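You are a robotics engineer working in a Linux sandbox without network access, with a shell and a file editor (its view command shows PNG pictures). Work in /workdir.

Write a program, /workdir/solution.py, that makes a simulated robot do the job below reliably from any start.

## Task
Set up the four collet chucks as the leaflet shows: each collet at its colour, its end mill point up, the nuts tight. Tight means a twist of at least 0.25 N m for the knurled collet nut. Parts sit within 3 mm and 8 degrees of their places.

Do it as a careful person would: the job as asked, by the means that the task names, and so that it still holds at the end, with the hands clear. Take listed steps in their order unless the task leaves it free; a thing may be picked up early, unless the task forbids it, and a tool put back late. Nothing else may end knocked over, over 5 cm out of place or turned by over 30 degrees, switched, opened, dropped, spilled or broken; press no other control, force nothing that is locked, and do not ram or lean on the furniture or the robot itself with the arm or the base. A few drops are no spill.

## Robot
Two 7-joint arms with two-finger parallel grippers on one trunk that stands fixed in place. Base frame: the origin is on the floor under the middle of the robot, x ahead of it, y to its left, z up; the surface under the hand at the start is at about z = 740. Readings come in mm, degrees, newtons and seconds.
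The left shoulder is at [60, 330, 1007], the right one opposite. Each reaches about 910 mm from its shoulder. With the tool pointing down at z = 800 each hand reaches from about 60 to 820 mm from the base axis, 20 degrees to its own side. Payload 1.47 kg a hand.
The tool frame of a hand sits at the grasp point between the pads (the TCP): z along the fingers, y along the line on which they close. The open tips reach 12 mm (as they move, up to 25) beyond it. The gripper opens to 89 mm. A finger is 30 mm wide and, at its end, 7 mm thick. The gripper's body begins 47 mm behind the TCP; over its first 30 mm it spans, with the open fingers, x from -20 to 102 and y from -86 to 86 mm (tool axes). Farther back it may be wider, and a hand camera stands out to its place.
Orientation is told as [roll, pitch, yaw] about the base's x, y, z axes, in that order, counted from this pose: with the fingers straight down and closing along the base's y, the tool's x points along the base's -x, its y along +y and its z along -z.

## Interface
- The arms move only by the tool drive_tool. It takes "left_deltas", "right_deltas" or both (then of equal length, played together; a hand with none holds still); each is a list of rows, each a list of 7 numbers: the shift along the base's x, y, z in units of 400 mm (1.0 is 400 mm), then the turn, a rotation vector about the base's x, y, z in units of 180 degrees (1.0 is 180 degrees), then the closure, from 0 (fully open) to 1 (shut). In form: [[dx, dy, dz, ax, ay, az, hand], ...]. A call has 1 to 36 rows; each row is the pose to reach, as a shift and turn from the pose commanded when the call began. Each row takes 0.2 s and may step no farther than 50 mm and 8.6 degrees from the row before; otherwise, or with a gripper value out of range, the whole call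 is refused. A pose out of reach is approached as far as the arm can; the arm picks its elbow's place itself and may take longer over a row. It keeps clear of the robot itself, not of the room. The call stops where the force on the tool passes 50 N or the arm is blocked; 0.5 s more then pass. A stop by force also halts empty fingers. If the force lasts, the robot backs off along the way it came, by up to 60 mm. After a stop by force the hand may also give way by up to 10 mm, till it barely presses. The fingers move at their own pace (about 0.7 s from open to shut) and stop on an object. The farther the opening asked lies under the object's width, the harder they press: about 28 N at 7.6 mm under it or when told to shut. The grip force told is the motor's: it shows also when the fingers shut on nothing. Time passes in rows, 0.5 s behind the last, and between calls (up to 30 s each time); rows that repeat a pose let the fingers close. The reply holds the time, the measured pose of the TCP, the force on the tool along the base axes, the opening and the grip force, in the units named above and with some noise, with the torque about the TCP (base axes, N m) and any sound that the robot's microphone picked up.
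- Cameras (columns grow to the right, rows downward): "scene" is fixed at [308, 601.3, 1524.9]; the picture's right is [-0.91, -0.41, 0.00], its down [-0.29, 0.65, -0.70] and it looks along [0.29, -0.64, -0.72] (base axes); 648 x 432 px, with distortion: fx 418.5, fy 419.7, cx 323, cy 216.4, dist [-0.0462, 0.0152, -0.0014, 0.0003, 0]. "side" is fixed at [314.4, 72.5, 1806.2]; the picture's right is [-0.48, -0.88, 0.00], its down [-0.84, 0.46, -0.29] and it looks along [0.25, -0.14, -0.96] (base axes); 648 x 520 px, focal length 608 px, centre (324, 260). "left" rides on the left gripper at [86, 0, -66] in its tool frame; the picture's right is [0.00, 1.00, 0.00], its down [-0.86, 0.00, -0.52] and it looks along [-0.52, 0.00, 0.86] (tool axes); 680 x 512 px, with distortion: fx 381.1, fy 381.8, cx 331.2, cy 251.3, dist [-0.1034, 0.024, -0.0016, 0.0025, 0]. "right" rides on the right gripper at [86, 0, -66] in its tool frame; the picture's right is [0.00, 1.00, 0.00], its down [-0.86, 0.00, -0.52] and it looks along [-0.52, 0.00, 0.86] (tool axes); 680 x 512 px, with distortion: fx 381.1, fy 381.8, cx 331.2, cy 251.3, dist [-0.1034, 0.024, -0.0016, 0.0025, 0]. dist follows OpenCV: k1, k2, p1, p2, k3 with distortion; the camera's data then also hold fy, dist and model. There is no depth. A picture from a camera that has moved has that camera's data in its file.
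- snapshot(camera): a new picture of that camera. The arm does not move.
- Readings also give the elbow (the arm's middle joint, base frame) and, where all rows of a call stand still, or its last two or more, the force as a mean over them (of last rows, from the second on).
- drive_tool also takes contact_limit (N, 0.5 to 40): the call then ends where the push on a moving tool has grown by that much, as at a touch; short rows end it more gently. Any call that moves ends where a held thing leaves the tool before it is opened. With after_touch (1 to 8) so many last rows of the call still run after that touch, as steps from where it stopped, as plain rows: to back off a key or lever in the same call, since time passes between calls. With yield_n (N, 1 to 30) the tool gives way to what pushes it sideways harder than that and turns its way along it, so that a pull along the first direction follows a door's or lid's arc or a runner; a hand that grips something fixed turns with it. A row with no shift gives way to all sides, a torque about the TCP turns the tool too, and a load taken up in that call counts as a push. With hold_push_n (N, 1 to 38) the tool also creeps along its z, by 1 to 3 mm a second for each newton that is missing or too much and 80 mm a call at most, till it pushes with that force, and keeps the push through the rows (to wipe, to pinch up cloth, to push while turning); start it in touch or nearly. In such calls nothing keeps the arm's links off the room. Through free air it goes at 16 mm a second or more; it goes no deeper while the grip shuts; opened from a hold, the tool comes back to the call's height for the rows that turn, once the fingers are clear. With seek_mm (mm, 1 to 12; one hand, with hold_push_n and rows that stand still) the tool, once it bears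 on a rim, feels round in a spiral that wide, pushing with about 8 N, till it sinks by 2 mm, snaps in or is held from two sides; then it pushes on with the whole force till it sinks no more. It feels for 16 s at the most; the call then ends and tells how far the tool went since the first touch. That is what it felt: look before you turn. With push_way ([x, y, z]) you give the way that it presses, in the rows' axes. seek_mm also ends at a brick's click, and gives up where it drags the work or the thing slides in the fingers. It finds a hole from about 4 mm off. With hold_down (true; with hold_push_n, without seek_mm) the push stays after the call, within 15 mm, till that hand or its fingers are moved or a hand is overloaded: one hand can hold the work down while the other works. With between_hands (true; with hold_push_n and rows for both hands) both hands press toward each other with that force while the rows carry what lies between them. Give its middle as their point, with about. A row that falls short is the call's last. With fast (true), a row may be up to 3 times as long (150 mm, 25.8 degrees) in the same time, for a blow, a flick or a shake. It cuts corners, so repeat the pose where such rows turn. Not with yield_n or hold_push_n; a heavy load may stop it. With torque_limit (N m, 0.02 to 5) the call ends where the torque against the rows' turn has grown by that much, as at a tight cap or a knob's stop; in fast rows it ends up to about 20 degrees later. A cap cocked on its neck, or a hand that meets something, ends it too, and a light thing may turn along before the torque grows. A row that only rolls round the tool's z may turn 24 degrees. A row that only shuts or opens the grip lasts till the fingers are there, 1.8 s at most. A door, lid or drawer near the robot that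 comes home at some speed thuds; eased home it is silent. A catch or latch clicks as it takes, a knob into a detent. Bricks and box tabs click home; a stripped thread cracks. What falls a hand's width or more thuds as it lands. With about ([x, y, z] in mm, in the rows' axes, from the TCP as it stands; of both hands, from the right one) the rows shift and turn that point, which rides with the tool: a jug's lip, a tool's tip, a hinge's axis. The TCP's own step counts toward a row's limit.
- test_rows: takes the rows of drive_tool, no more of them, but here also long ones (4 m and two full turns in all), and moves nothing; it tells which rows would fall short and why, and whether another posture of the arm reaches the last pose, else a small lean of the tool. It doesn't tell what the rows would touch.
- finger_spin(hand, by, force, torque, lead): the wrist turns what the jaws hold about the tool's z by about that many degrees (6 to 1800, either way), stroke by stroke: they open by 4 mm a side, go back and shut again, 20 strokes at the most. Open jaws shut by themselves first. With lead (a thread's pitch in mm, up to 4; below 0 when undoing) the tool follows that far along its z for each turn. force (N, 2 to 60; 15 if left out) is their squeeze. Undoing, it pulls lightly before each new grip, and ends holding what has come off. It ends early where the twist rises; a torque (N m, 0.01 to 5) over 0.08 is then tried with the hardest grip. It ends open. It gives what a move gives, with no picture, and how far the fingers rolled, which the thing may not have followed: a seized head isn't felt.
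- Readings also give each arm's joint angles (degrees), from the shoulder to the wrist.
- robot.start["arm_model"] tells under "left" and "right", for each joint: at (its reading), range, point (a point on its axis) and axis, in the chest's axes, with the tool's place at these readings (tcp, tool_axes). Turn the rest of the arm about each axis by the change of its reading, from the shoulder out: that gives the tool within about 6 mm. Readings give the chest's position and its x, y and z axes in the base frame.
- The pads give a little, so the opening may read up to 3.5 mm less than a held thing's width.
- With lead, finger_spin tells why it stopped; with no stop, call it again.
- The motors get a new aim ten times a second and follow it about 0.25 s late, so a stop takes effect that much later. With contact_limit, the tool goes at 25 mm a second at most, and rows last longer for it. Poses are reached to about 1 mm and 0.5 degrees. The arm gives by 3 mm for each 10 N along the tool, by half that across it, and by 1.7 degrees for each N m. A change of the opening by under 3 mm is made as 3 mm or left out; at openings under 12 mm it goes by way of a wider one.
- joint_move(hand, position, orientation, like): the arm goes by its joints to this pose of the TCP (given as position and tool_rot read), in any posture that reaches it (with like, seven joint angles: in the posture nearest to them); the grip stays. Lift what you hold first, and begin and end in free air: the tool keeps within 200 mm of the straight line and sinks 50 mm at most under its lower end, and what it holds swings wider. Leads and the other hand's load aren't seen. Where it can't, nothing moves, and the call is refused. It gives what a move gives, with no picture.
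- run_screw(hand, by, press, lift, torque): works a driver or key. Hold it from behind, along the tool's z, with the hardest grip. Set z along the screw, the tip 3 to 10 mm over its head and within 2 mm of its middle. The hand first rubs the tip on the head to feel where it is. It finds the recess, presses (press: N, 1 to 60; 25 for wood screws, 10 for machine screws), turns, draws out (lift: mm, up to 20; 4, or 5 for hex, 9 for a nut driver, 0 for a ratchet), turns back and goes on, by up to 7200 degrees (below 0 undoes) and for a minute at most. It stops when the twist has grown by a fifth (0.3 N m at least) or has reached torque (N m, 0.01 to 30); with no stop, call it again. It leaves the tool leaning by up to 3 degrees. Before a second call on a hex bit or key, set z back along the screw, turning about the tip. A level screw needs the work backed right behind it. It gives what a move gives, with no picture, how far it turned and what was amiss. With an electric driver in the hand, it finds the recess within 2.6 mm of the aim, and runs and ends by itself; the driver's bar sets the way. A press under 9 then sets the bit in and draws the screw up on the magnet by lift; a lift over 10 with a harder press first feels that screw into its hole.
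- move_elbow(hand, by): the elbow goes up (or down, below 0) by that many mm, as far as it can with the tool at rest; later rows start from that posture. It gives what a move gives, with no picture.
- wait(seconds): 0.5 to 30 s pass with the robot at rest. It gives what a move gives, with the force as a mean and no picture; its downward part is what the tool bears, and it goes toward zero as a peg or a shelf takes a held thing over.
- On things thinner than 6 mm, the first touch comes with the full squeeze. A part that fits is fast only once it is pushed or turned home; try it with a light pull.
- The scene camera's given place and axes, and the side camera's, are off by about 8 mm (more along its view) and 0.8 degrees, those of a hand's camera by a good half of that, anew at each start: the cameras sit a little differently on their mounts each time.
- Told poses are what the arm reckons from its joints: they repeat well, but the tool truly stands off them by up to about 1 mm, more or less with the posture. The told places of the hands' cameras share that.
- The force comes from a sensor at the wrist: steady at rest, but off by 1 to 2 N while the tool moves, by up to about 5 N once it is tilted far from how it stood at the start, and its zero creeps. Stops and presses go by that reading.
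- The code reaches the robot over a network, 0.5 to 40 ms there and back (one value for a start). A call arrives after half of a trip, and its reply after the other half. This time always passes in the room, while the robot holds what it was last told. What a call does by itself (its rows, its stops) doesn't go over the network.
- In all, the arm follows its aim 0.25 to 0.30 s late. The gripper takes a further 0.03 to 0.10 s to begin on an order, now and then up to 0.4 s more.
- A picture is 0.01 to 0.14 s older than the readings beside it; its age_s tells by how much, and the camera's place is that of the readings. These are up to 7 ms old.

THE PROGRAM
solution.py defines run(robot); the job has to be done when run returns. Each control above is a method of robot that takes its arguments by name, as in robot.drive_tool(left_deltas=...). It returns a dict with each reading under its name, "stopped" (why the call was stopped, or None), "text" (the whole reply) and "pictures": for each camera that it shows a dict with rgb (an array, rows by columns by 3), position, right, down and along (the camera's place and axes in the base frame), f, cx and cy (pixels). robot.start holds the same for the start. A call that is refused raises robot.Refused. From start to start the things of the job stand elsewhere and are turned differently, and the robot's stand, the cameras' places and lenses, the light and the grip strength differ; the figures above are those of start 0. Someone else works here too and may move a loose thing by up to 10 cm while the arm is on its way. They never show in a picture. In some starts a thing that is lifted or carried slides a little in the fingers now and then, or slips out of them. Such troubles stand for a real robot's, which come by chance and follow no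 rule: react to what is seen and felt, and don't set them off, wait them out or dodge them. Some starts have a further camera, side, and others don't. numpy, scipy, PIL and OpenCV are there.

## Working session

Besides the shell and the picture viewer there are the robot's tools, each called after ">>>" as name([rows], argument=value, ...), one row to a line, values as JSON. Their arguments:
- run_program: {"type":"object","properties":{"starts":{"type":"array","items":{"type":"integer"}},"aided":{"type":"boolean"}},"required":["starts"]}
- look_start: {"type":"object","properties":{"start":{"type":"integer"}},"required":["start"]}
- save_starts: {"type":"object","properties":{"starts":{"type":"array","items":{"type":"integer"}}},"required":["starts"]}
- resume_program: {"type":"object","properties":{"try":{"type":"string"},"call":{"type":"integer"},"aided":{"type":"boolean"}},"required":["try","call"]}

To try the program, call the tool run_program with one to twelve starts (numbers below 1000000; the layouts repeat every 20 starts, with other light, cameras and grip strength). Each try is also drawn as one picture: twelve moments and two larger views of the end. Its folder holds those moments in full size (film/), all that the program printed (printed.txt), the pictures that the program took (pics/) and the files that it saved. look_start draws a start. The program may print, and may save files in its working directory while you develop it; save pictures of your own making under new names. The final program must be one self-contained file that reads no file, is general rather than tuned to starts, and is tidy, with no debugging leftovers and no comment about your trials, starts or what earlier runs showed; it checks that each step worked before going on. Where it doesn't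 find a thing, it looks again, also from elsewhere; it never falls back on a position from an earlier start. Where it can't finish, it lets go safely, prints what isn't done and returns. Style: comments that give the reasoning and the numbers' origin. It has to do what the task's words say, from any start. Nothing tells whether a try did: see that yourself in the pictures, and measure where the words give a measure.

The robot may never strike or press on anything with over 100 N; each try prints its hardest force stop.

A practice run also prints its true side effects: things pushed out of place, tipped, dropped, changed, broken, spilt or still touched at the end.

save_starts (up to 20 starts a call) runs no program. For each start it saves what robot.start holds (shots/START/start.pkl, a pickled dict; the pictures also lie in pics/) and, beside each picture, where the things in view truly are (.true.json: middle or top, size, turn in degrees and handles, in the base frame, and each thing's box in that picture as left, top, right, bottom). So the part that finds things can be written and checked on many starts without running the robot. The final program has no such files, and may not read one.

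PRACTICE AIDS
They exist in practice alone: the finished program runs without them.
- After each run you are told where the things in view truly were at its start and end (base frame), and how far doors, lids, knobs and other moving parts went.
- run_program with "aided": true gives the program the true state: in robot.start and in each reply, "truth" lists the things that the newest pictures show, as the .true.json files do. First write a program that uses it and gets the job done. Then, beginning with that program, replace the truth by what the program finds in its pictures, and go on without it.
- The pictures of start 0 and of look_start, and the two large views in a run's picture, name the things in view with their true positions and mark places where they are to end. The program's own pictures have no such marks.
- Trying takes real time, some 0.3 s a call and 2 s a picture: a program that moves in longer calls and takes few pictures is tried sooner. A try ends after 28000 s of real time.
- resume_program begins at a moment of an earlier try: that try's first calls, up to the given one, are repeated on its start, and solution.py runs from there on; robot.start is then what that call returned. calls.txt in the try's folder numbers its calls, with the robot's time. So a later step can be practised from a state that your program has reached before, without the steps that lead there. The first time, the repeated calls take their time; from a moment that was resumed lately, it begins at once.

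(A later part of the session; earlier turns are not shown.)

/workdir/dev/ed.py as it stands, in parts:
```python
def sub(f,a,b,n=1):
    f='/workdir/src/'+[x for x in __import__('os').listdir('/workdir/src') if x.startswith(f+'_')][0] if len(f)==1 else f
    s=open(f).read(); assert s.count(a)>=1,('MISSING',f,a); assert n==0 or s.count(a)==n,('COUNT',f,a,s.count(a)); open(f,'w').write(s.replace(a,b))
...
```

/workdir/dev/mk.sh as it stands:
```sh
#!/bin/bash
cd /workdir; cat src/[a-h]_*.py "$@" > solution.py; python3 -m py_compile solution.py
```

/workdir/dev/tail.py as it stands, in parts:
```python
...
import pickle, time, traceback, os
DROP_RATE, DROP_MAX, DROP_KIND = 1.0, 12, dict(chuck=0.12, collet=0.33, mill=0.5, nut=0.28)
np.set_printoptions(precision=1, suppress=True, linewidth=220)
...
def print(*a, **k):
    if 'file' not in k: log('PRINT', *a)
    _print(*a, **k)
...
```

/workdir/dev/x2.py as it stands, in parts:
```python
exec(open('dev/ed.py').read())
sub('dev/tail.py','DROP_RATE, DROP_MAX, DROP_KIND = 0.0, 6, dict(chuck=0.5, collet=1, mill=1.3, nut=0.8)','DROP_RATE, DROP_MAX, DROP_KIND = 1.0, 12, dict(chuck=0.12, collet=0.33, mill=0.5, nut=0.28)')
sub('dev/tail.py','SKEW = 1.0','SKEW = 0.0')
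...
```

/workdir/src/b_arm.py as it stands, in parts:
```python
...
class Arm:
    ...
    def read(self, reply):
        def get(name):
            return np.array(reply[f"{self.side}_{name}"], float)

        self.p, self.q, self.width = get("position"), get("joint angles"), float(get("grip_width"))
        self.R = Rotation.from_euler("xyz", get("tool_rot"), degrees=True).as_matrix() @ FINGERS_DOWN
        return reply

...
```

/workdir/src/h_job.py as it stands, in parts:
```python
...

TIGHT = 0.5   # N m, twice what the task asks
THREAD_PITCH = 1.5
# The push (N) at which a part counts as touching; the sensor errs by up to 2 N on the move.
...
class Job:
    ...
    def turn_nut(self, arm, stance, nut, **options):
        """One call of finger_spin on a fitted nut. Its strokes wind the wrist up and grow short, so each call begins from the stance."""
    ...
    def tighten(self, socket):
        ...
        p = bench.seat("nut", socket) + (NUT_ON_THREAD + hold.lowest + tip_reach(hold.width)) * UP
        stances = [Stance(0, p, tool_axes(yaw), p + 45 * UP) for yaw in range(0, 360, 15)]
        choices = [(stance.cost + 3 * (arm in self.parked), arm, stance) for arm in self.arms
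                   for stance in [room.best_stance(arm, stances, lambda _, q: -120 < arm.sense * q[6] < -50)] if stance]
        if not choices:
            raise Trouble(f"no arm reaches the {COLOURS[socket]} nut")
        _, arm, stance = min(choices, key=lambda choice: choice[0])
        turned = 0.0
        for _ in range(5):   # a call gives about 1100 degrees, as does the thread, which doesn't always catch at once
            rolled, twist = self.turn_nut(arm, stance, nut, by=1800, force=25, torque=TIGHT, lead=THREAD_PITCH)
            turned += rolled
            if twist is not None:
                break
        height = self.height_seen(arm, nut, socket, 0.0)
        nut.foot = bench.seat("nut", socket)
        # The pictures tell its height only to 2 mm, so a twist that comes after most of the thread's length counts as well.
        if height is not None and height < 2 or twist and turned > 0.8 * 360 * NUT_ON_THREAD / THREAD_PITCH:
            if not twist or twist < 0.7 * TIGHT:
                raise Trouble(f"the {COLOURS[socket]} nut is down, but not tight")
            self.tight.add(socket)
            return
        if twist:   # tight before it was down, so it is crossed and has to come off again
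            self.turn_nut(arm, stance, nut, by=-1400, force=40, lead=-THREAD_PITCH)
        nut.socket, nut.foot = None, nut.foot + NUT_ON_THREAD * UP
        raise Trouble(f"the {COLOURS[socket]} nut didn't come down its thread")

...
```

>>> resume_program(try="022_start157", call=964, aided=true)

```text
start 157: the program ran to its end; ended at 1887 s after 3 calls; force stops 0; side effects: none; picture: runs/023_start157/film.png
truly, at the start (base frame, mm): setting block middle [514.0, 4.0, 774.0], turned 48.0 degrees; collet chuck middle [516.0, 298.0, 808.0], turned 94.0 degrees; red collet middle [587.0, -296.0, 763.0], turned 90.0 degrees; six millimetre end mill middle [647.0, -364.0, 774.0], turned 90.0 degrees; collet chuck middle [521.0, 218.0, 808.0], turned -176.0 degrees; yellow collet middle [587.0, -432.0, 763.0], turned 90.0 degrees; eight millimetre end mill middle [647.0, -228.0, 777.0], turned 90.0 degrees; collet chuck middle [595.0, 303.0, 808.0], turned -176.0 degrees; green collet middle [587.0, -228.0, 763.0], turned 90.0 degrees; ten millimetre end mill middle [647.0, -432.0, 782.0], turned 90.0 degrees; collet chuck middle [601.0, 223.0, 808.0], turned 94.0 degrees; blue collet middle [587.0, -364.0, 763.0], turned 90.0 degrees; twelve millimetre end mill middle [647.0, -296.0, 787.0], turned 90.0 degrees; knurled collet nut middle [521.0, -228.0, 767.0], turned 90.0 degrees; knurled collet nut middle [521.0, -296.0, 767.0], turned 90.0 degrees; knurled collet nut middle [456.0, -378.0, 751.0], turned 170.0 degrees
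truly, at the end (base frame, mm): setting block middle [514.0, 4.0, 774.0], turned 48.0 degrees; collet chuck middle [538.0, 30.0, 806.0], turned 47.0 degrees; red collet middle [444.0, -74.0, 850.0], turned 109.0 degrees; six millimetre end mill middle [444.0, -74.0, 861.0], turned 148.0 degrees; collet chuck middle [491.0, -22.0, 806.0], turned -132.0 degrees; yellow collet middle [491.0, -22.0, 850.0], turned 155.0 degrees; eight millimetre end mill middle [492.0, -22.0, 864.0], turned 121.0 degrees; collet chuck middle [444.0, -74.0, 806.0], turned -132.0 degrees; green collet middle [538.0, 30.0, 850.0], turned -163.0 degrees; ten millimetre end mill middle [538.0, 30.0, 869.0], turned 150.0 degrees; collet chuck middle [584.0, 83.0, 806.0], turned -133.0 degrees; blue collet middle [584.0, 82.0, 850.0], turned -17.0 degrees; twelve millimetre end mill middle [584.0, 82.0, 874.0], turned 131.0 degrees; knurled collet nut middle [444.0, -74.0, 861.0], turned 76.0 degrees; knurled collet nut middle [491.0, -22.0, 861.0], turned 72.0 degrees; knurled collet nut middle [538.0, 30.0, 861.0], turned 152.0 degrees
clock: 1751.9
left_position: [300.5, 329.5, 1319.1]
left_tool_rot: [0.0, -0.1, 179.8]
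left_force: [-0.1, 0.0, -0.4]
left_mean force: [-0.23, 0.0, -0.48]
left_moment: [0.0, -0.02, 0.03]
left_grip_width: 89.0
left_grip_force: 0.0
left_joint angles: [1.8, -22.2, -0.9, 75.2, -0.4, 127.1, 0.5]
left_elbow: [-2.1, 333.0, 1297.8]
right_position: [537.9, 29.7, 881.0]
right_tool_rot: [0.5, -0.2, 30.4]
right_force: [0.6, -0.4, -0.5]
right_mean force: [0.53, -0.41, -0.4]
right_moment: [0.05, 0.1, 0.0]
right_grip_width: 62.4
right_grip_force: 0.0
right_joint angles: [60.0, 32.1, -29.1, 91.7, 17.9, 60.5, 175.4]
right_elbow: [179.0, -174.1, 1231.1]
chest position: [-0.1, -0.0, 1006.8]
chest axes: [[1.0, 0.0, 0.0], [0.0, 1.0, 0.0], [0.0, 0.0, 1.0]]
fingers rolled: 960.0
strokes: 6
----
clock: 1821.5
left_position: [300.5, 329.5, 1319.1]
left_tool_rot: [0.0, -0.1, 179.8]
left_force: [-0.4, -0.2, -0.5]
left_mean force: [-0.28, -0.1, -0.45]
left_moment: [0.02, -0.06, 0.02]
left_grip_width: 89.0
left_grip_force: 0.1
left_joint angles: [1.8, -22.2, -0.9, 75.2, -0.4, 127.1, 0.5]
left_elbow: [-2.1, 333.0, 1297.8]
right_position: [538.3, 30.2, 880.6]
right_tool_rot: [-0.1, -0.1, 166.3]
right_force: [0.5, -0.5, -0.5]
right_mean force: [0.47, -0.46, -0.6]
right_moment: [0.06, 0.08, 0.01]
right_grip_width: 63.4
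right_grip_force: 0.1
right_joint angles: [34.2, 29.3, 3.3, 91.7, -1.8, 59.0, 51.7]
right_elbow: [214.9, -220.8, 1237.0]
chest position: [-0.1, -0.0, 1006.8]
chest axes: [[1.0, 0.0, 0.0], [0.0, 1.0, 0.0], [0.0, 0.0, 1.0]]
fingers rolled: 524.0
strokes: 7
----
clock: 1886.9
left_position: [300.5, 329.5, 1319.1]
left_tool_rot: [0.0, -0.1, 179.8]
left_force: [-0.1, -0.2, -0.5]
left_mean force: [-0.15, -0.07, -0.5]
left_moment: [0.01, -0.01, 0.02]
left_grip_width: 89.0
left_grip_force: 0.0
left_joint angles: [1.8, -22.2, -0.9, 75.2, -0.4, 127.1, 0.5]
left_elbow: [-2.1, 333.0, 1297.8]
right_position: [538.4, 29.5, 878.7]
right_tool_rot: [0.2, -0.1, 38.3]
right_force: [0.4, -0.4, -0.5]
right_mean force: [0.39, -0.38, -0.39]
right_moment: [0.06, 0.07, 0.0]
right_grip_width: 61.1
right_grip_force: 0.2
right_joint angles: [50.3, 30.3, -16.6, 91.8, 9.9, 59.2, 172.5]
right_elbow: [193.9, -192.1, 1235.0]
chest position: [-0.1, -0.0, 1006.8]
chest axes: [[1.0, 0.0, 0.0], [0.0, 1.0, 0.0], [0.0, 0.0, 1.0]]
fingers rolled: 850.0
strokes: 6
----
```

```bash
cd /workdir && cat > solution.py <<'EOF'
def run(robot):
    def nut():
        t = robot.snapshot(camera="scene")["truth"]
        print([(x['name'][:8], x['centre'], x['yaw']) for x in t if abs(x['centre'][0]-538) < 4 and abs(x['centre'][1]-30) < 4])
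    nut()
    for k in range(8):
        r = robot.drive_tool(right_deltas=[[0,0,0,0,0,-1.5*i/180,1] for i in (1,2)])
        print(r["right_tool_rot"], r["right_moment"], r["right_force"], r["right_grip_force"], r["right_grip_width"], r["stopped"])
    nut()
    r = robot.drive_tool(right_deltas=[[0,0,0,0,0,-8*i/180,1] for i in range(1,8)])
    print(r["right_tool_rot"], r["right_moment"], r["right_force"], r["right_grip_force"], r["right_grip_width"], r["stopped"])
    nut()
    r = robot.drive_tool(right_deltas=[[0,0,0,0,0,0,0.35]])
    print(r["right_tool_rot"], r["right_moment"], r["right_force"], r["right_grip_force"], r["right_grip_width"], r["stopped"])
    r = robot.drive_tool(right_deltas=[[0,0,0,0,0,8*i/180,0.35] for i in range(1,11)])
    for tq in (0.3,):
        r = robot.finger_spin(hand="right", by=120, force=60, torque=tq)
        print(tq, r["right_moment"], r["stopped"], r["fingers rolled"], r["strokes"])
        nut()
EOF
```

```text
(no output)
```

>>> resume_program(try="022_start157", call=964, aided=true)

```text
start 157: the program ran to its end; ended at 1713 s after 16 calls; force stops 0; side effects: none; picture: runs/024_start157/film.png
truly, at the start (base frame, mm): setting block middle [514.0, 4.0, 774.0], turned 48.0 degrees; collet chuck middle [516.0, 298.0, 808.0], turned 94.0 degrees; red collet middle [587.0, -296.0, 763.0], turned 90.0 degrees; six millimetre end mill middle [647.0, -364.0, 774.0], turned 90.0 degrees; collet chuck middle [521.0, 218.0, 808.0], turned -176.0 degrees; yellow collet middle [587.0, -432.0, 763.0], turned 90.0 degrees; eight millimetre end mill middle [647.0, -228.0, 777.0], turned 90.0 degrees; collet chuck middle [595.0, 303.0, 808.0], turned -176.0 degrees; green collet middle [587.0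, -228.0, 763.0], turned 90.0 degrees; ten millimetre end mill middle [647.0, -432.0, 782.0], turned 90.0 degrees; collet chuck middle [601.0, 223.0, 808.0], turned 94.0 degrees; blue collet middle [587.0, -364.0, 763.0], turned 90.0 degrees; twelve millimetre end mill middle [647.0, -296.0, 787.0], turned 90.0 degrees; knurled collet nut middle [521.0, -228.0, 767.0], turned 90.0 degrees; knurled collet nut middle [521.0, -296.0, 767.0], turned 90.0 degrees; knurled collet nut middle [456.0, -378.0, 751.0], turned 170.0 degrees
truly, at the end (base frame, mm): setting block middle [514.0, 4.0, 774.0], turned 48.0 degrees; collet chuck middle [538.0, 30.0, 806.0], turned 47.0 degrees; red collet middle [444.0, -74.0, 850.0], turned 109.0 degrees; collet chuck middle [491.0, -22.0, 806.0], turned -132.0 degrees; yellow collet middle [491.0, -22.0, 850.0], turned 155.0 degrees; eight millimetre end mill middle [492.0, -22.0, 864.0], turned 121.0 degrees; collet chuck middle [444.0, -74.0, 806.0], turned -132.0 degrees; green collet middle [538.0, 30.0, 850.0], turned -163.0 degrees; ten millimetre end mill middle [538.0, 31.0, 869.0], turned 151.0 degrees; collet chuck middle [584.0, 83.0, 806.0], turned -133.0 degrees; blue collet middle [584.0, 82.0, 850.0], turned -17.0 degrees; twelve millimetre end mill middle [584.0, 82.0, 874.0], turned 131.0 degrees; knurled collet nut middle [444.0, -74.0, 861.0], turned 76.0 degrees; knurled collet nut middle [491.0, -22.0, 861.0], turned 72.0 degrees; knurled collet nut middle [538.0, 30.0, 861.0], turned 155.0 degrees; knurled collet nut middle [502.0, -467.0, 761.0], turned 178.0 degrees
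[('collet c', [538.0, 30.0, 806.0], 47.0), ('green co', [538.0, 30.0, 850.0], -163.0), ('ten mill', [538.0, 30.0, 869.0], 151.0), ('knurled ', [538.0, 30.0, 861.0], 155.0)]
[-0.3, -0.1, -92.6] [0.07, 0.13, 0.16] [1.4, 0.1, -0.3] 20.9 41.6 None
[-0.2, 0.1, -96.0] [0.07, 0.13, 0.05] [1.7, 1.1, 0.0] 19.8 41.3 None
[-0.2, 0.1, -98.9] [0.07, 0.1, 0.05] [0.3, -0.8, -0.2] 19.0 40.6 None
[-0.2, 0.1, -100.9] [0.07, 0.2, 0.42] [2.0, 0.7, -0.3] 19.5 40.6 None
[-0.1, 0.1, -103.9] [0.05, 0.15, 0.47] [0.8, -0.5, -0.3] 19.7 41.3 None
[-0.1, 0.1, -107.4] [0.07, 0.13, 0.39] [0.5, -0.6, -0.1] 20.6 41.6 None
[0.0, 0.2, -110.1] [0.07, 0.1, 0.35] [1.0, -0.5, -0.3] 20.5 41.6 None
[0.0, -0.2, -113.6] [0.1, 0.13, 0.26] [1.1, -0.8, 0.0] 20.9 41.9 None
[('collet c', [538.0, 30.0, 806.0], 47.0), ('green co', [538.0, 30.0, 850.0], -163.0), ('ten mill', [538.0, 31.0, 869.0], 151.0), ('knurled ', [538.0, 30.0, 861.0], 155.0)]
[-0.2, -0.2, -169.5] [0.04, 0.16, 0.35] [0.9, -0.5, -0.1] 21.1 41.6 None
[('collet c', [538.0, 30.0, 806.0], 47.0), ('green co', [538.0, 30.0, 850.0], -163.0), ('ten mill', [538.0, 31.0, 869.0], 151.0), ('knurled ', [538.0, 30.0, 861.0], 155.0)]
[-0.2, -0.2, -170.0] [0.01, 0.18, 0.02] [1.0, -0.2, -0.5] 0.1 58.2 None
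0.3 [0.08, 0.16, 0.01] the twist at the wrist rose to the torque asked for 1.0 2
[('collet c', [538.0, 30.0, 806.0], 47.0), ('green co', [538.0, 30.0, 850.0], -163.0), ('ten mill', [538.0, 31.0, 869.0], 151.0), ('knurled ', [538.0, 30.0, 861.0], 155.0)]
```

```bash
cd /workdir && rm -rf runs/023_* runs/024_* && grep -H "slipped\|didn't stay" runs/*/printed.txt | cut -c1-150; cat dev/ed.py; cat dev/mc.py
```

```text
runs/016_start11/printed.txt:mill for the red socket: the part slipped out of the right hand; looking again
runs/016_start11/printed.txt:nut for the yellow socket: the part slipped out of the right hand; looking again
runs/016_start11/printed.txt:nut for the yellow socket: the part slipped out of the right hand; looking again
runs/016_start7/printed.txt:collet for the green socket: the part slipped out of the right hand; looking again
runs/016_start7/printed.txt:mill for the blue socket: the part slipped out of the right hand; looking again
runs/021_start120/printed.txt:mill for the green socket: the part slipped out of the right hand; looking again
runs/021_start120/printed.txt:mill for the green socket: the part slipped out of the left hand; looking again
runs/022_start146/printed.txt:chuck for the blue socket: the part slipped out of the left hand; looking again
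runs/022_start157/printed.txt:chuck for the blue socket: the part slipped out of the right hand; looking again
def sub(f,a,b,n=1):
    f='/workdir/src/'+[x for x in __import__('os').listdir('/workdir/src') if x.startswith(f+'_')][0] if len(f)==1 else f
    s=open(f).read(); assert s.count(a)>=1,('MISSING',f,a); assert n==0 or s.count(a)==n,('COUNT',f,a,s.count(a)); open(f,'w').write(s.replace(a,b))
def between(f,a,b,new):
    f='/workdir/src/'+[x for x in __import__('os').listdir('/workdir/src') if x.startswith(f+'_')][0] if len(f)==1 else f
    s=open(f).read(); assert s.count(a)==1,('START',f,a,s.count(a)); i=s.index(a); j=s.index(b,i+len(a)) if b else len(s); open(f,'w').write(s[:i]+new+s[j:])
# graspability of mills that rolled against things: mc.py N [seed] ; MC_ONLY=ids
exec(open('/workdir/dev/rp.py').read())
import collections
from multiprocessing import Pool
def scenes():
    out=[]
    for d in sorted(glob.glob('runs/0*')):
        if not os.path.exists(d+'/bench.pk'): continue
        for f in sorted(glob.glob(d+'/v*.pk')):
            p=pickle.load(open(f,'rb'))
            if p['grasp'] and 'mill' in p['grasp'][0] and (d,p['grasp'][0]) not in [(o[0],o[2]) for o in out]: out.append((d,int(f[-6:-3]),p['grasp'][0]))
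    return out
def hit(B,m):
    S=m.surface()
    for n,f in B.fixtures.items():
        l=np.abs(f.local(S))
        if n=='block':
            if np.any((l[:,0]<BLOCK_PLATE[0])&(l[:,1]<BLOCK_PLATE[1])&(S[:,2]<BLOCK_PLATE[2]-.1)): return 'plate'
        ins=(l[:,0]<f.length)&(l[:,1]<f.width)&(S[:,2]<f.top-.1)
        if n=='rack': ins&=(l[:,0]>f.length-10)
        if ins.any(): return n
    if (B.leaflet[B.cell(S+8*AHEAD)]>0).any() and (B.leaflet[B.cell(S-6*AHEAD)]>0).any(): return 'leaflet'
    if (S[:,1].min()<B.low[1] or S[:,1].max()>B.high[1]): return 'wall'
    for p in B.parts:
        if np.linalg.norm(p.middle()-m.middle())<110 and p.depth_of(S).max()>0: return 'part'
def sample(i,SC):
    rng=np.random.default_rng(i); d,n,name=SC[rng.integers(len(SC))]; J,B,a,p=state(d,n); a.grasp=None; sh=B.shapes[name]; s=COLOURS.index(name.split()[0])
    while True:
        A,Z=B.fixtures['tray'].place([0,0,0])+62*AHEAD,B.seat('mill',s)
        c=A+(Z-A)*rng.uniform(-.1,1.2)+rng.normal(size=3)*35; c[2]=900; c[2]=B.support(c)+sh.radius; yaw=rng.uniform(0,360)
        mk=lambda c,yaw: Part(name,sh,c-heading(yaw)*sh.length/2,heading(yaw))
        if hit(B,mk(c,yaw)): continue
        way=heading(yaw+90); what='free'
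        for _ in range(int(rng.exponential(80))):
            c2=c+way; c2[2]=min(c[2],B.support(c2)+sh.radius); h=hit(B,mk(c2,yaw))
            if h and c2[2]<c[2]: what=None; break
            if h:
                what=h; sg=[g for g in (1,-1) if not hit(B,mk(c+way*.45,yaw+g))]
                for _ in range(int(rng.uniform(0,200))):
                    if not sg: break
                    yaw2=yaw+sg[0]; st=[t for t in (.7,.45,.2,0) if not hit(B,mk(c+heading(yaw2+90)*t,yaw2))]
                    if not st: break
                    c,yaw=c+heading(yaw2+90)*st[0],yaw2
                c2=c-heading(yaw+90)*rng.exponential(3); y2=yaw+rng.normal()*4
                if not hit(B,mk(c2,y2)): c,yaw=c2,y2
                break
            c=c2
        if what and B.inside(c): break
    m=mk(c,yaw); m.sure=True; B.parts.append(m); l=np.abs(B.fixtures['rack'].local(c))
    on={740:'',748:' on plate',756:' on tray',802:' on block',804:' on rack'}[round(c[2]-sh.radius)]
    if not on and l[0]<85 and l[1]<85: what='under rack'
    return J,B,m,s,what+on,(d[5:],n)
def one(i):
    J,B,m,s,what,where=sample(i,SC); t=time.process_time()
    r='direct' if J.plan(m,s) else 'regrasp' if J.plan(m,None) else 'shove' if hasattr(J,'plan_shove') and J.plan_shove(m) else 'none'
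    return i,what,r,m.name,m.middle().round(),round(bearing(m.axis)),where,round(time.process_time()-t,1)
if not os.path.exists('dev/sc.pk'): pickle.dump(scenes(),open('dev/sc.pk','wb'))
SC=pickle.load(open('dev/sc.pk','rb'))
if __name__=='__main__':
    ids=eval(os.environ['MC_ONLY']) if 'MC_ONLY' in os.environ else range(int(sys.argv[1]))
    with Pool(2) as pool: R=pool.map(one,ids,1)
    C=collections.defaultdict(collections.Counter)
    for r in R: C[r[1]][r[2]]+=1
    for k in sorted(C): print(k,dict(C[k]))
    print('cpu',np.percentile([r[-1] for r in R],[50,90,100]),'none',[r[0] for r in R if r[2]=='none'])
    pickle.dump(R,open('dev/mc.pk','wb'))
```

```bash
cd /workdir && python3 - <<'EOF'
exec(open('dev/ed.py').read())
sub('h','''TIGHT = 0.5   # N m, twice what the task asks
''','''TIGHT = 0.3   # N m: what the task asks, and a fifth more for the sensor's error
''')
sub('h','''        for _ in range(5):   # a call gives about 1100 degrees, as does the thread, which doesn't always catch at once
            rolled, twist = self.turn_nut(arm, stance, nut, by=1800, force=25, torque=TIGHT, lead=THREAD_PITCH)
''','''        # A call gives about 1100 degrees, as does the thread. On a nut that is tight already,
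        # a weak grip slips unnoticed short of the torque asked, so the later calls ask for less to spare.
        for spare in (0.2, 0.1, 0.04, 0.02, 0.0):
            rolled, twist = self.turn_nut(arm, stance, nut, by=1800, force=25, torque=TIGHT + spare, lead=THREAD_PITCH)
''')
sub('h','''if not twist or twist < 0.7 * TIGHT:''','''if not twist or twist < TIGHT:''')
sub('dev/tail.py','DROP_RATE, DROP_MAX, DROP_KIND = 1.0,','DROP_RATE, DROP_MAX, DROP_KIND = 0.0,')
EOF
dev/mk.sh dev/tail.py && python3 -c "import solution"
```

```text
(no output)
```

>>> run_program(starts=[160,161,162,163,164,165,166,167,168,169])

```text
start 160: the program ran to its end; ended at 1024 s after 494 calls; force stops 0; side effects: none; picture: runs/025_start160/film.png
truly, at the start (base frame, mm): setting block middle [551.0, 28.0, 774.0], turned -52.0 degrees; collet chuck middle [530.0, 360.0, 808.0], turned 90.0 degrees; red collet middle [587.0, -246.0, 763.0], turned 90.0 degrees; six millimetre end mill middle [647.0, -314.0, 774.0], turned 90.0 degrees; collet chuck middle [465.0, 300.0, 792.0], turned -55.0 degrees; yellow collet middle [718.0, -430.0, 757.0], turned 86.0 degrees; eight millimetre end mill middle [647.0, -178.0, 777.0], turned 90.0 degrees; collet chuck middle [610.0, 360.0, 808.0], turned -180.0 degrees; green collet middle [587.0, -178.0, 763.0], turned 90.0 degrees; ten millimetre end mill middle [647.0, -382.0, 782.0], turned 90.0 degrees; collet chuck middle [610.0, 280.0, 808.0], turned 90.0 degrees; blue collet middle [587.0, -314.0, 763.0], turned 90.0 degrees; twelve millimetre end mill middle [647.0, -246.0, 787.0], turned 90.0 degrees; knurled collet nut middle [521.0, -178.0, 767.0], turned 90.0 degrees; knurled collet nut middle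 [521.0, -246.0, 767.0], turned 90.0 degrees; knurled collet nut middle [473.0, -320.0, 759.0], turned 59.0 degrees
truly, at the end (base frame, mm): setting block middle [551.0, 28.0, 774.0], turned -52.0 degrees; collet chuck middle [572.0, 0.0, 806.0], turned 127.0 degrees; red collet middle [487.0, 110.0, 850.0], turned 127.0 degrees; six millimetre end mill middle [486.0, 110.0, 861.0], turned -179.0 degrees; collet chuck middle [615.0, -56.0, 806.0], turned -52.0 degrees; yellow collet middle [529.0, 56.0, 850.0], turned 118.0 degrees; eight millimetre end mill middle [529.0, 55.0, 864.0], turned 65.0 degrees; collet chuck middle [486.0, 111.0, 806.0], turned -52.0 degrees; green collet middle [572.0, 0.0, 850.0], turned 97.0 degrees; ten millimetre end mill middle [572.0, 0.0, 869.0], turned -160.0 degrees; collet chuck middle [530.0, 55.0, 806.0], turned -51.0 degrees; blue collet middle [614.0, -56.0, 850.0], turned -142.0 degrees; twelve millimetre end mill middle [614.0, -56.0, 874.0], turned -176.0 degrees; knurled collet nut middle [486.0, 111.0, 861.0], turned 48.0 degrees; knurled collet nut middle [530.0, 55.0, 861.0], turned 169.0 degrees; knurled collet nut middle [615.0, -56.0, 861.0], turned -46.0 degrees
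nut for the blue socket: the nut isn't where it was; looking again
The red chuck is set up.
The yellow chuck is set up.
The green chuck is set up.
The blue chuck is set up.

start 161: the program ran to its end; ended at 1024 s after 472 calls; force stops 0; side effects: none; picture: runs/025_start161/film.png
truly, at the start (base frame, mm): setting block middle [577.0, 85.0, 774.0], turned -62.0 degrees; collet chuck middle [580.0, 410.0, 808.0], turned 90.0 degrees; red collet middle [644.0, -190.0, 763.0], turned 90.0 degrees; six millimetre end mill middle [704.0, -257.0, 774.0], turned 90.0 degrees; collet chuck middle [511.0, 335.0, 792.0], turned -80.0 degrees; yellow collet middle [629.0, -408.0, 757.0], turned -39.0 degrees; eight millimetre end mill middle [703.0, -121.0, 777.0], turned 90.0 degrees; collet chuck middle [660.0, 410.0, 808.0], turned 180.0 degrees; green collet middle [643.0, -122.0, 763.0], turned 90.0 degrees; ten millimetre end mill middle [705.0, -325.0, 782.0], turned 90.0 degrees; collet chuck middle [660.0, 330.0, 808.0], turned 90.0 degrees; blue collet middle [644.0, -258.0, 763.0], turned 90.0 degrees; twelve millimetre end mill middle [704.0, -189.0, 787.0], turned 90.0 degrees; knurled collet nut middle [577.0, -122.0, 767.0], turned 90.0 degrees; knurled collet nut middle [578.0, -190.0, 767.0], turned 90.0 degrees; knurled collet nut middle [503.0, -231.0, 751.0], turned 149.0 degrees
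truly, at the end (base frame, mm): setting block middle [577.0, 85.0, 774.0], turned -62.0 degrees; collet chuck middle [561.0, 116.0, 806.0], turned 117.0 degrees; red collet middle [528.0, 178.0, 850.0], turned 146.0 degrees; six millimetre end mill middle [528.0, 178.0, 861.0], turned 177.0 degrees; collet chuck middle [626.0, -8.0, 806.0], turned 117.0 degrees; yellow collet middle [561.0, 116.0, 850.0], turned -11.0 degrees; eight millimetre end mill middle [561.0, 116.0, 864.0], turned 130.0 degrees; collet chuck middle [528.0, 178.0, 806.0], turned 116.0 degrees; green collet middle [594.0, 54.0, 850.0], turned 104.0 degrees; ten millimetre end mill middle [594.0, 54.0, 869.0], turned 100.0 degrees; collet chuck middle [594.0, 54.0, 806.0], turned 116.0 degrees; blue collet middle [626.0, -8.0, 850.0], turned 177.0 degrees; twelve millimetre end mill middle [627.0, -7.0, 874.0], turned 114.0 degrees; knurled collet nut middle [528.0, 178.0, 861.0], turned 99.0 degrees; knurled collet nut middle [561.0, 116.0, 861.0], turned 145.0 degrees; knurled collet nut middle [594.0, 54.0, 861.0], turned -169.0 degrees
The red chuck is set up.
The yellow chuck is set up.
The green chuck is set up.
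The blue chuck is set up.

start 162: the program ran to its end; ended at 1034 s after 479 calls; force stops 0; side effects: none; picture: runs/025_start162/film.png
truly, at the start (base frame, mm): setting block middle [593.0, -4.0, 774.0], turned -12.0 degrees; collet chuck middle [580.0, 255.0, 808.0], turned 93.0 degrees; red collet middle [637.0, -346.0, 763.0], turned 90.0 degrees; six millimetre end mill middle [697.0, -414.0, 774.0], turned 90.0 degrees; collet chuck middle [473.0, 210.0, 792.0], turned 106.0 degrees; yellow collet middle [746.0, -557.0, 757.0], turned -171.0 degrees; eight millimetre end mill middle [697.0, -278.0, 777.0], turned 90.0 degrees; collet chuck middle [659.0, 259.0, 808.0], turned -177.0 degrees; green collet middle [637.0, -278.0, 763.0], turned 90.0 degrees; ten millimetre end mill middle [697.0, -482.0, 782.0], turned 90.0 degrees; collet chuck middle [664.0, 179.0, 808.0], turned 93.0 degrees; blue collet middle [637.0, -414.0, 763.0], turned 90.0 degrees; twelve millimetre end mill middle [697.0, -346.0, 787.0], turned 90.0 degrees; knurled collet nut middle [580.0, -253.0, 767.0], turned -162.0 degrees; knurled collet nut middle [578.0, -354.0, 767.0], turned -92.0 degrees; knurled collet nut middle [491.0, -407.0, 751.0], turned -171.0 degrees
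truly, at the end (base frame, mm): setting block middle [567.0, -27.0, 774.0], turned -11.0 degrees; collet chuck middle [602.0, -34.0, 806.0], turned 171.0 degrees; red collet middle [463.0, -8.0, 850.0], turned 81.0 degrees; six millimetre end mill middle [463.0, -8.0, 861.0], turned 144.0 degrees; collet chuck middle [670.0, -46.0, 806.0], turned 169.0 degrees; yellow collet middle [533.0, -21.0, 850.0], turned -143.0 degrees; eight millimetre end mill middle [533.0, -21.0, 864.0], turned 122.0 degrees; collet chuck middle [533.0, -21.0, 806.0], turned 170.0 degrees; green collet middle [602.0, -33.0, 850.0], turned 127.0 degrees; ten millimetre end mill middle [602.0, -33.0, 869.0], turned 138.0 degrees; collet chuck middle [464.0, -8.0, 806.0], turned 171.0 degrees; blue collet middle [671.0, -46.0, 850.0], turned 140.0 degrees; twelve millimetre end mill middle [671.0, -46.0, 874.0], turned 107.0 degrees; knurled collet nut middle [533.0, -21.0, 861.0], turned 141.0 degrees; knurled collet nut middle [670.0, -46.0, 861.0], turned -135.0 degrees; knurled collet nut middle [602.0, -34.0, 861.0], turned 118.0 degrees
The red chuck is set up.
The yellow chuck is set up.
The green chuck is set up.
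The blue chuck is set up.

start 163: the program ran to its end; ended at 1121 s after 558 calls; force stops 0; side effects: none; picture: runs/025_start163/film.png
truly, at the start (base frame, mm): setting block middle [609.0, 77.0, 774.0], turned -27.0 degrees; collet chuck middle [562.0, 413.0, 808.0], turned 99.0 degrees; red collet middle [644.0, -189.0, 763.0], turned 91.0 degrees; six millimetre end mill middle [705.0, -257.0, 774.0], turned 91.0 degrees; collet chuck middle [512.0, 304.0, 792.0], turned 25.0 degrees; yellow collet middle [666.0, -453.0, 757.0], turned -61.0 degrees; eight millimetre end mill middle [703.0, -121.0, 777.0], turned 91.0 degrees; collet chuck middle [641.0, 425.0, 808.0], turned -171.0 degrees; green collet middle [643.0, -121.0, 763.0], turned 91.0 degrees; ten millimetre end mill middle [706.0, -325.0, 782.0], turned 91.0 degrees; collet chuck middle [653.0, 346.0, 808.0], turned 99.0 degrees; blue collet middle [645.0, -257.0, 763.0], turned 91.0 degrees; twelve millimetre end mill middle [704.0, -189.0, 787.0], turned 91.0 degrees; knurled collet nut middle [577.0, -122.0, 767.0], turned 91.0 degrees; knurled collet nut middle [578.0, -190.0, 767.0], turned 91.0 degrees; knurled collet nut middle [523.0, -294.0, 751.0], turned 167.0 degrees
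truly, at the end (base frame, mm): setting block middle [585.0, 90.0, 774.0], turned -27.0 degrees; collet chuck middle [617.0, 75.0, 806.0], turned 154.0 degrees; red collet middle [492.0, 138.0, 850.0], turned 113.0 degrees; six millimetre end mill middle [492.0, 138.0, 861.0], turned 154.0 degrees; collet chuck middle [679.0, 43.0, 806.0], turned 154.0 degrees; yellow collet middle [554.0, 107.0, 850.0], turned -18.0 degrees; eight millimetre end mill middle [555.0, 107.0, 864.0], turned 120.0 degrees; collet chuck middle [492.0, 138.0, 806.0], turned 154.0 degrees; green collet middle [616.0, 75.0, 850.0], turned 124.0 degrees; ten millimetre end mill middle [617.0, 75.0, 869.0], turned 124.0 degrees; collet chuck middle [554.0, 107.0, 806.0], turned 154.0 degrees; blue collet middle [679.0, 43.0, 850.0], turned 178.0 degrees; twelve millimetre end mill middle [679.0, 43.0, 874.0], turned 151.0 degrees; knurled collet nut middle [492.0, 138.0, 861.0], turned -174.0 degrees; knurled collet nut middle [617.0, 75.0, 861.0], turned 93.0 degrees; knurled collet nut middle [679.0, 43.0, 861.0], turned -10.0 degrees
nut for the yellow socket: the part slipped out of the right hand; looking again
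The red chuck is set up.
The yellow chuck is set up.
The green chuck is set up.
The blue chuck is set up.

start 164: the program ran to its end; ended at 1063 s after 483 calls; force stops 0; side effects: none; picture: runs/025_start164/film.png
truly, at the start (base frame, mm): setting block middle [564.0, 112.0, 774.0], turned -137.0 degrees; collet chuck middle [580.0, 410.0, 808.0], turned 90.0 degrees; red collet middle [637.0, -196.0, 763.0], turned 90.0 degrees; six millimetre end mill middle [697.0, -264.0, 774.0], turned 90.0 degrees; collet chuck middle [476.0, 355.0, 792.0], turned -43.0 degrees; yellow collet middle [736.0, -435.0, 757.0], turned 101.0 degrees; eight millimetre end mill middle [697.0, -128.0, 777.0], turned 90.0 degrees; collet chuck middle [660.0, 410.0, 808.0], turned 180.0 degrees; green collet middle [637.0, -128.0, 763.0], turned 90.0 degrees; ten millimetre end mill middle [697.0, -332.0, 782.0], turned 90.0 degrees; collet chuck middle [660.0, 330.0, 808.0], turned 90.0 degrees; blue collet middle [637.0, -264.0, 763.0], turned 90.0 degrees; twelve millimetre end mill middle [697.0, -196.0, 787.0], turned 90.0 degrees; knurled collet nut middle [571.0, -128.0, 767.0], turned 90.0 degrees; knurled collet nut middle [480.0, -186.0, 751.0], turned -69.0 degrees; knurled collet nut middle [567.0, -281.0, 767.0], turned -87.0 degrees
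truly, at the end (base frame, mm): setting block middle [564.0, 112.0, 774.0], turned -137.0 degrees; collet chuck middle [589.0, 136.0, 806.0], turned -136.0 degrees; red collet middle [641.0, 184.0, 850.0], turned 88.0 degrees; six millimetre end mill middle [641.0, 184.0, 861.0], turned 151.0 degrees; collet chuck middle [488.0, 40.0, 806.0], turned 45.0 degrees; yellow collet middle [590.0, 136.0, 850.0], turned -171.0 degrees; eight millimetre end mill middle [590.0, 136.0, 864.0], turned 57.0 degrees; collet chuck middle [641.0, 184.0, 806.0], turned -135.0 degrees; green collet middle [538.0, 87.0, 850.0], turned 15.0 degrees; ten millimetre end mill middle [539.0, 87.0, 869.0], turned 80.0 degrees; collet chuck middle [539.0, 88.0, 806.0], turned 45.0 degrees; blue collet middle [488.0, 40.0, 850.0], turned 115.0 degrees; twelve millimetre end mill middle [488.0, 40.0, 874.0], turned 114.0 degrees; knurled collet nut middle [641.0, 184.0, 861.0], turned 27.0 degrees; knurled collet nut middle [488.0, 40.0, 861.0], turned 13.0 degrees; knurled collet nut middle [589.0, 136.0, 861.0], turned 151.0 degrees
The red chuck is set up.
The yellow chuck is set up.
The green chuck is set up.
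The blue chuck is set up.

start 165: the program ran to its end; ended at 1094 s after 535 calls; force stops 0; side effects: none; picture: runs/025_start165/film.png
truly, at the start (base frame, mm): setting block middle [567.0, -40.0, 774.0], turned -16.0 degrees; collet chuck middle [579.0, 243.0, 808.0], turned 88.0 degrees; red collet middle [637.0, -346.0, 763.0], turned 90.0 degrees; six millimetre end mill middle [697.0, -414.0, 774.0], turned 90.0 degrees; collet chuck middle [479.0, 141.0, 792.0], turned 127.0 degrees; yellow collet middle [688.0, -575.0, 757.0], turned -34.0 degrees; eight millimetre end mill middle [697.0, -278.0, 777.0], turned 90.0 degrees; collet chuck middle [659.0, 239.0, 808.0], turned 178.0 degrees; green collet middle [637.0, -278.0, 763.0], turned 90.0 degrees; ten millimetre end mill middle [697.0, -482.0, 782.0], turned 90.0 degrees; collet chuck middle [656.0, 159.0, 808.0], turned 88.0 degrees; blue collet middle [637.0, -414.0, 763.0], turned 90.0 degrees; twelve millimetre end mill middle [697.0, -346.0, 787.0], turned 90.0 degrees; knurled collet nut middle [571.0, -278.0, 767.0], turned 90.0 degrees; knurled collet nut middle [571.0, -346.0, 767.0], turned 90.0 degrees; knurled collet nut middle [494.0, -408.0, 751.0], turned 48.0 degrees
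truly, at the end (base frame, mm): setting block middle [567.0, -40.0, 774.0], turned -16.0 degrees; collet chuck middle [533.0, -30.0, 806.0], turned 165.0 degrees; red collet middle [466.0, -11.0, 850.0], turned 141.0 degrees; six millimetre end mill middle [466.0, -11.0, 861.0], turned 121.0 degrees; collet chuck middle [667.0, -69.0, 806.0], turned 165.0 degrees; yellow collet middle [533.0, -30.0, 850.0], turned -47.0 degrees; eight millimetre end mill middle [533.0, -30.0, 864.0], turned 136.0 degrees; collet chuck middle [600.0, -50.0, 806.0], turned 162.0 degrees; green collet middle [600.0, -50.0, 850.0], turned 134.0 degrees; ten millimetre end mill middle [600.0, -50.0, 869.0], turned 130.0 degrees; collet chuck middle [466.0, -10.0, 806.0], turned 162.0 degrees; blue collet middle [667.0, -69.0, 850.0], turned 105.0 degrees; twelve millimetre end mill middle [667.0, -69.0, 874.0], turned 132.0 degrees; knurled collet nut middle [466.0, -10.0, 861.0], turned -168.0 degrees; knurled collet nut middle [533.0, -30.0, 861.0], turned 41.0 degrees; knurled collet nut middle [600.0, -50.0, 861.0], turned -15.0 degrees
collet for the blue socket: the tray isn't where it was; looking again
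The red chuck is set up.
The yellow chuck is set up.
The green chuck is set up.
The blue chuck is set up.

start 166: the program ran to its end; ended at 1193 s after 545 calls; force stops 0; side effects: none; picture: runs/025_start166/film.png
truly, at the start (base frame, mm): setting block middle [645.0, 131.0, 774.0], turned -29.0 degrees; collet chuck middle [630.0, 410.0, 808.0], turned 90.0 degrees; red collet middle [687.0, -196.0, 763.0], turned 90.0 degrees; six millimetre end mill middle [747.0, -264.0, 774.0], turned 90.0 degrees; collet chuck middle [555.0, 347.0, 792.0], turned 113.0 degrees; yellow collet middle [646.0, -415.0, 757.0], turned 122.0 degrees; eight millimetre end mill middle [747.0, -128.0, 777.0], turned 90.0 degrees; collet chuck middle [710.0, 410.0, 808.0], turned 180.0 degrees; green collet middle [687.0, -128.0, 763.0], turned 90.0 degrees; ten millimetre end mill middle [747.0, -332.0, 782.0], turned 90.0 degrees; collet chuck middle [710.0, 330.0, 808.0], turned 90.0 degrees; blue collet middle [687.0, -264.0, 763.0], turned 90.0 degrees; twelve millimetre end mill middle [747.0, -196.0, 787.0], turned 90.0 degrees; knurled collet nut middle [621.0, -128.0, 767.0], turned 90.0 degrees; knurled collet nut middle [621.0, -196.0, 767.0], turned 90.0 degrees; knurled collet nut middle [546.0, -262.0, 751.0], turned 96.0 degrees
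truly, at the end (base frame, mm): setting block middle [613.0, 139.0, 774.0], turned -29.0 degrees; collet chuck middle [521.0, 190.0, 806.0], turned -28.0 degrees; red collet middle [521.0, 190.0, 850.0], turned 120.0 degrees; six millimetre end mill middle [521.0, 190.0, 861.0], turned 149.0 degrees; collet chuck middle [704.0, 88.0, 806.0], turned 152.0 degrees; yellow collet middle [582.0, 156.0, 850.0], turned 169.0 degrees; eight millimetre end mill middle [582.0, 156.0, 864.0], turned 175.0 degrees; collet chuck middle [582.0, 156.0, 806.0], turned -28.0 degrees; green collet middle [644.0, 122.0, 850.0], turned 152.0 degrees; ten millimetre end mill middle [644.0, 122.0, 869.0], turned -178.0 degrees; collet chuck middle [643.0, 122.0, 806.0], turned 152.0 degrees; blue collet middle [705.0, 88.0, 850.0], turned 151.0 degrees; twelve millimetre end mill middle [705.0, 88.0, 874.0], turned 147.0 degrees; knurled collet nut middle [521.0, 190.0, 861.0], turned -1.0 degrees; knurled collet nut middle [582.0, 156.0, 861.0], turned -47.0 degrees; knurled collet nut middle [643.0, 122.0, 861.0], turned 125.0 degrees
The red chuck is set up.
The yellow chuck is set up.
The green chuck is set up.
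The blue chuck is set up.

start 167: the program ran to its end; ended at 995 s after 464 calls; force stops 0; side effects: none; picture: runs/025_start167/film.png
truly, at the start (base frame, mm): setting block middle [601.0, 29.0, 774.0], turned -140.0 degrees; collet chuck middle [580.0, 310.0, 808.0], turned 90.0 degrees; red collet middle [637.0, -296.0, 763.0], turned 90.0 degrees; six millimetre end mill middle [697.0, -364.0, 774.0], turned 90.0 degrees; collet chuck middle [499.0, 258.0, 792.0], turned -130.0 degrees; yellow collet middle [761.0, -504.0, 757.0], turned -94.0 degrees; eight millimetre end mill middle [697.0, -228.0, 777.0], turned 90.0 degrees; collet chuck middle [660.0, 310.0, 808.0], turned -180.0 degrees; green collet middle [637.0, -228.0, 763.0], turned 90.0 degrees; ten millimetre end mill middle [697.0, -432.0, 782.0], turned 90.0 degrees; collet chuck middle [660.0, 230.0, 808.0], turned 90.0 degrees; blue collet middle [637.0, -364.0, 763.0], turned 90.0 degrees; twelve millimetre end mill middle [697.0, -296.0, 787.0], turned 90.0 degrees; knurled collet nut middle [571.0, -228.0, 767.0], turned 90.0 degrees; knurled collet nut middle [571.0, -296.0, 767.0], turned 90.0 degrees; knurled collet nut middle [527.0, -367.0, 760.0], turned -65.0 degrees
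truly, at the end (base frame, mm): setting block middle [601.0, 29.0, 774.0], turned -140.0 degrees; collet chuck middle [681.0, 96.0, 806.0], turned -141.0 degrees; red collet middle [681.0, 96.0, 850.0], turned 69.0 degrees; six millimetre end mill middle [681.0, 96.0, 861.0], turned 172.0 degrees; collet chuck middle [520.0, -39.0, 806.0], turned -140.0 degrees; yellow collet middle [628.0, 52.0, 850.0], turned 9.0 degrees; eight millimetre end mill middle [628.0, 52.0, 864.0], turned 69.0 degrees; collet chuck middle [574.0, 6.0, 806.0], turned -140.0 degrees; green collet middle [574.0, 6.0, 850.0], turned 100.0 degrees; ten millimetre end mill middle [574.0, 6.0, 869.0], turned 97.0 degrees; collet chuck middle [627.0, 52.0, 806.0], turned -139.0 degrees; blue collet middle [520.0, -39.0, 850.0], turned 130.0 degrees; twelve millimetre end mill middle [520.0, -39.0, 874.0], turned 127.0 degrees; knurled collet nut middle [681.0, 96.0, 861.0], turned 68.0 degrees; knurled collet nut middle [627.0, 52.0, 861.0], turned 132.0 degrees; knurled collet nut middle [520.0, -39.0, 861.0], turned -7.0 degrees
The red chuck is set up.
The yellow chuck is set up.
The green chuck is set up.
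The blue chuck is set up.

start 168: the program ran to its end; ended at 1080 s after 472 calls; force stops 0; side effects: none; picture: runs/025_start168/film.png
truly, at the start (base frame, mm): setting block middle [558.0, 158.0, 774.0], turned 18.0 degrees; collet chuck middle [573.0, 428.0, 808.0], turned 92.0 degrees; red collet middle [633.0, -187.0, 763.0], turned 91.0 degrees; six millimetre end mill middle [695.0, -254.0, 774.0], turned 91.0 degrees; collet chuck middle [488.0, 355.0, 792.0], turned 79.0 degrees; yellow collet middle [637.0, -323.0, 763.0], turned 91.0 degrees; eight millimetre end mill middle [692.0, -118.0, 777.0], turned 91.0 degrees; collet chuck middle [653.0, 431.0, 808.0], turned -178.0 degrees; green collet middle [632.0, -119.0, 763.0], turned 91.0 degrees; ten millimetre end mill middle [697.0, -322.0, 782.0], turned 91.0 degrees; collet chuck middle [655.0, 351.0, 808.0], turned 92.0 degrees; blue collet middle [635.0, -255.0, 763.0], turned 91.0 degrees; twelve millimetre end mill middle [693.0, -186.0, 787.0], turned 91.0 degrees; knurled collet nut middle [575.0, -120.0, 767.0], turned -151.0 degrees; knurled collet nut middle [547.0, -225.0, 767.0], turned -150.0 degrees; knurled collet nut middle [569.0, -290.0, 767.0], turned 2.0 degrees
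truly, at the end (base frame, mm): setting block middle [558.0, 158.0, 774.0], turned 18.0 degrees; collet chuck middle [591.0, 169.0, 806.0], turned -162.0 degrees; red collet middle [459.0, 125.0, 850.0], turned -164.0 degrees; six millimetre end mill middle [459.0, 125.0, 861.0], turned -148.0 degrees; collet chuck middle [658.0, 190.0, 806.0], turned 19.0 degrees; yellow collet middle [525.0, 148.0, 850.0], turned 136.0 degrees; eight millimetre end mill middle [525.0, 148.0, 864.0], turned 121.0 degrees; collet chuck middle [459.0, 125.0, 806.0], turned -162.0 degrees; green collet middle [592.0, 169.0, 850.0], turned 78.0 degrees; ten millimetre end mill middle [592.0, 169.0, 869.0], turned -165.0 degrees; collet chuck middle [525.0, 147.0, 806.0], turned -163.0 degrees; blue collet middle [658.0, 191.0, 850.0], turned -178.0 degrees; twelve millimetre end mill middle [658.0, 191.0, 874.0], turned 167.0 degrees; knurled collet nut middle [459.0, 125.0, 861.0], turned -144.0 degrees; knurled collet nut middle [658.0, 190.0, 861.0], turned -89.0 degrees; knurled collet nut middle [591.0, 169.0, 861.0], turned -117.0 degrees
The red chuck is set up.
The yellow chuck is set up.
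The green chuck is set up.
The blue chuck is set up.

start 169: the program ran to its end; ended at 1758 s after 924 calls; force stops 0; side effects: none; picture: runs/025_start169/film.png
truly, at the start (base frame, mm): setting block middle [604.0, 92.0, 774.0], turned -154.0 degrees; collet chuck middle [578.0, 402.0, 808.0], turned 87.0 degrees; red collet middle [637.0, -196.0, 763.0], turned 90.0 degrees; six millimetre end mill middle [697.0, -264.0, 774.0], turned 90.0 degrees; collet chuck middle [485.0, 351.0, 792.0], turned 139.0 degrees; yellow collet middle [721.0, -431.0, 757.0], turned -61.0 degrees; eight millimetre end mill middle [697.0, -128.0, 777.0], turned 90.0 degrees; collet chuck middle [658.0, 398.0, 808.0], turned 177.0 degrees; green collet middle [637.0, -128.0, 763.0], turned 90.0 degrees; ten millimetre end mill middle [697.0, -332.0, 782.0], turned 90.0 degrees; collet chuck middle [654.0, 318.0, 808.0], turned 87.0 degrees; blue collet middle [637.0, -264.0, 763.0], turned 90.0 degrees; twelve millimetre end mill middle [697.0, -196.0, 787.0], turned 90.0 degrees; knurled collet nut middle [571.0, -128.0, 767.0], turned 90.0 degrees; knurled collet nut middle [571.0, -196.0, 767.0], turned 90.0 degrees; knurled collet nut middle [571.0, -264.0, 767.0], turned 90.0 degrees
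truly, at the end (base frame, mm): setting block middle [604.0, 92.0, 774.0], turned -154.0 degrees; collet chuck middle [635.0, 108.0, 806.0], turned -154.0 degrees; red collet middle [698.0, 139.0, 850.0], turned 128.0 degrees; six millimetre end mill middle [698.0, 139.0, 861.0], turned 171.0 degrees; collet chuck middle [509.0, 47.0, 806.0], turned -155.0 degrees; yellow collet middle [635.0, 107.0, 850.0], turned 55.0 degrees; eight millimetre end mill middle [635.0, 108.0, 864.0], turned 144.0 degrees; collet chuck middle [698.0, 139.0, 806.0], turned -155.0 degrees; green collet middle [572.0, 77.0, 850.0], turned 136.0 degrees; ten millimetre end mill middle [572.0, 77.0, 869.0], turned 130.0 degrees; collet chuck middle [572.0, 77.0, 806.0], turned 27.0 degrees; blue collet middle [510.0, 46.0, 850.0], turned 85.0 degrees; twelve millimetre end mill middle [510.0, 46.0, 874.0], turned 97.0 degrees; knurled collet nut middle [698.0, 139.0, 861.0], turned 84.0 degrees; knurled collet nut middle [572.0, 77.0, 861.0], turned 55.0 degrees; knurled collet nut middle [635.0, 108.0, 861.0], turned -124.0 degrees
mill for the blue socket: the blue mill isn't where it was; looking again
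mill for the blue socket: the blue mill isn't where it was; looking again
mill for the blue socket: the left hand found 0.0 mm in place of 12.0; looking again
mill for the blue socket: no blue mill is in view; looking again
mill for the blue socket: the blue mill isn't where it was; looking again
mill for the blue socket: no blue mill is in view; looking again
mill for the blue socket: no hand gets at the blue mill; looking again
mill for the blue socket: no hand gets at the blue mill; looking again
The red chuck is set up.
The yellow chuck is set up.
The green chuck is set up.
The blue chuck is NOT DONE, from its mill on.
```

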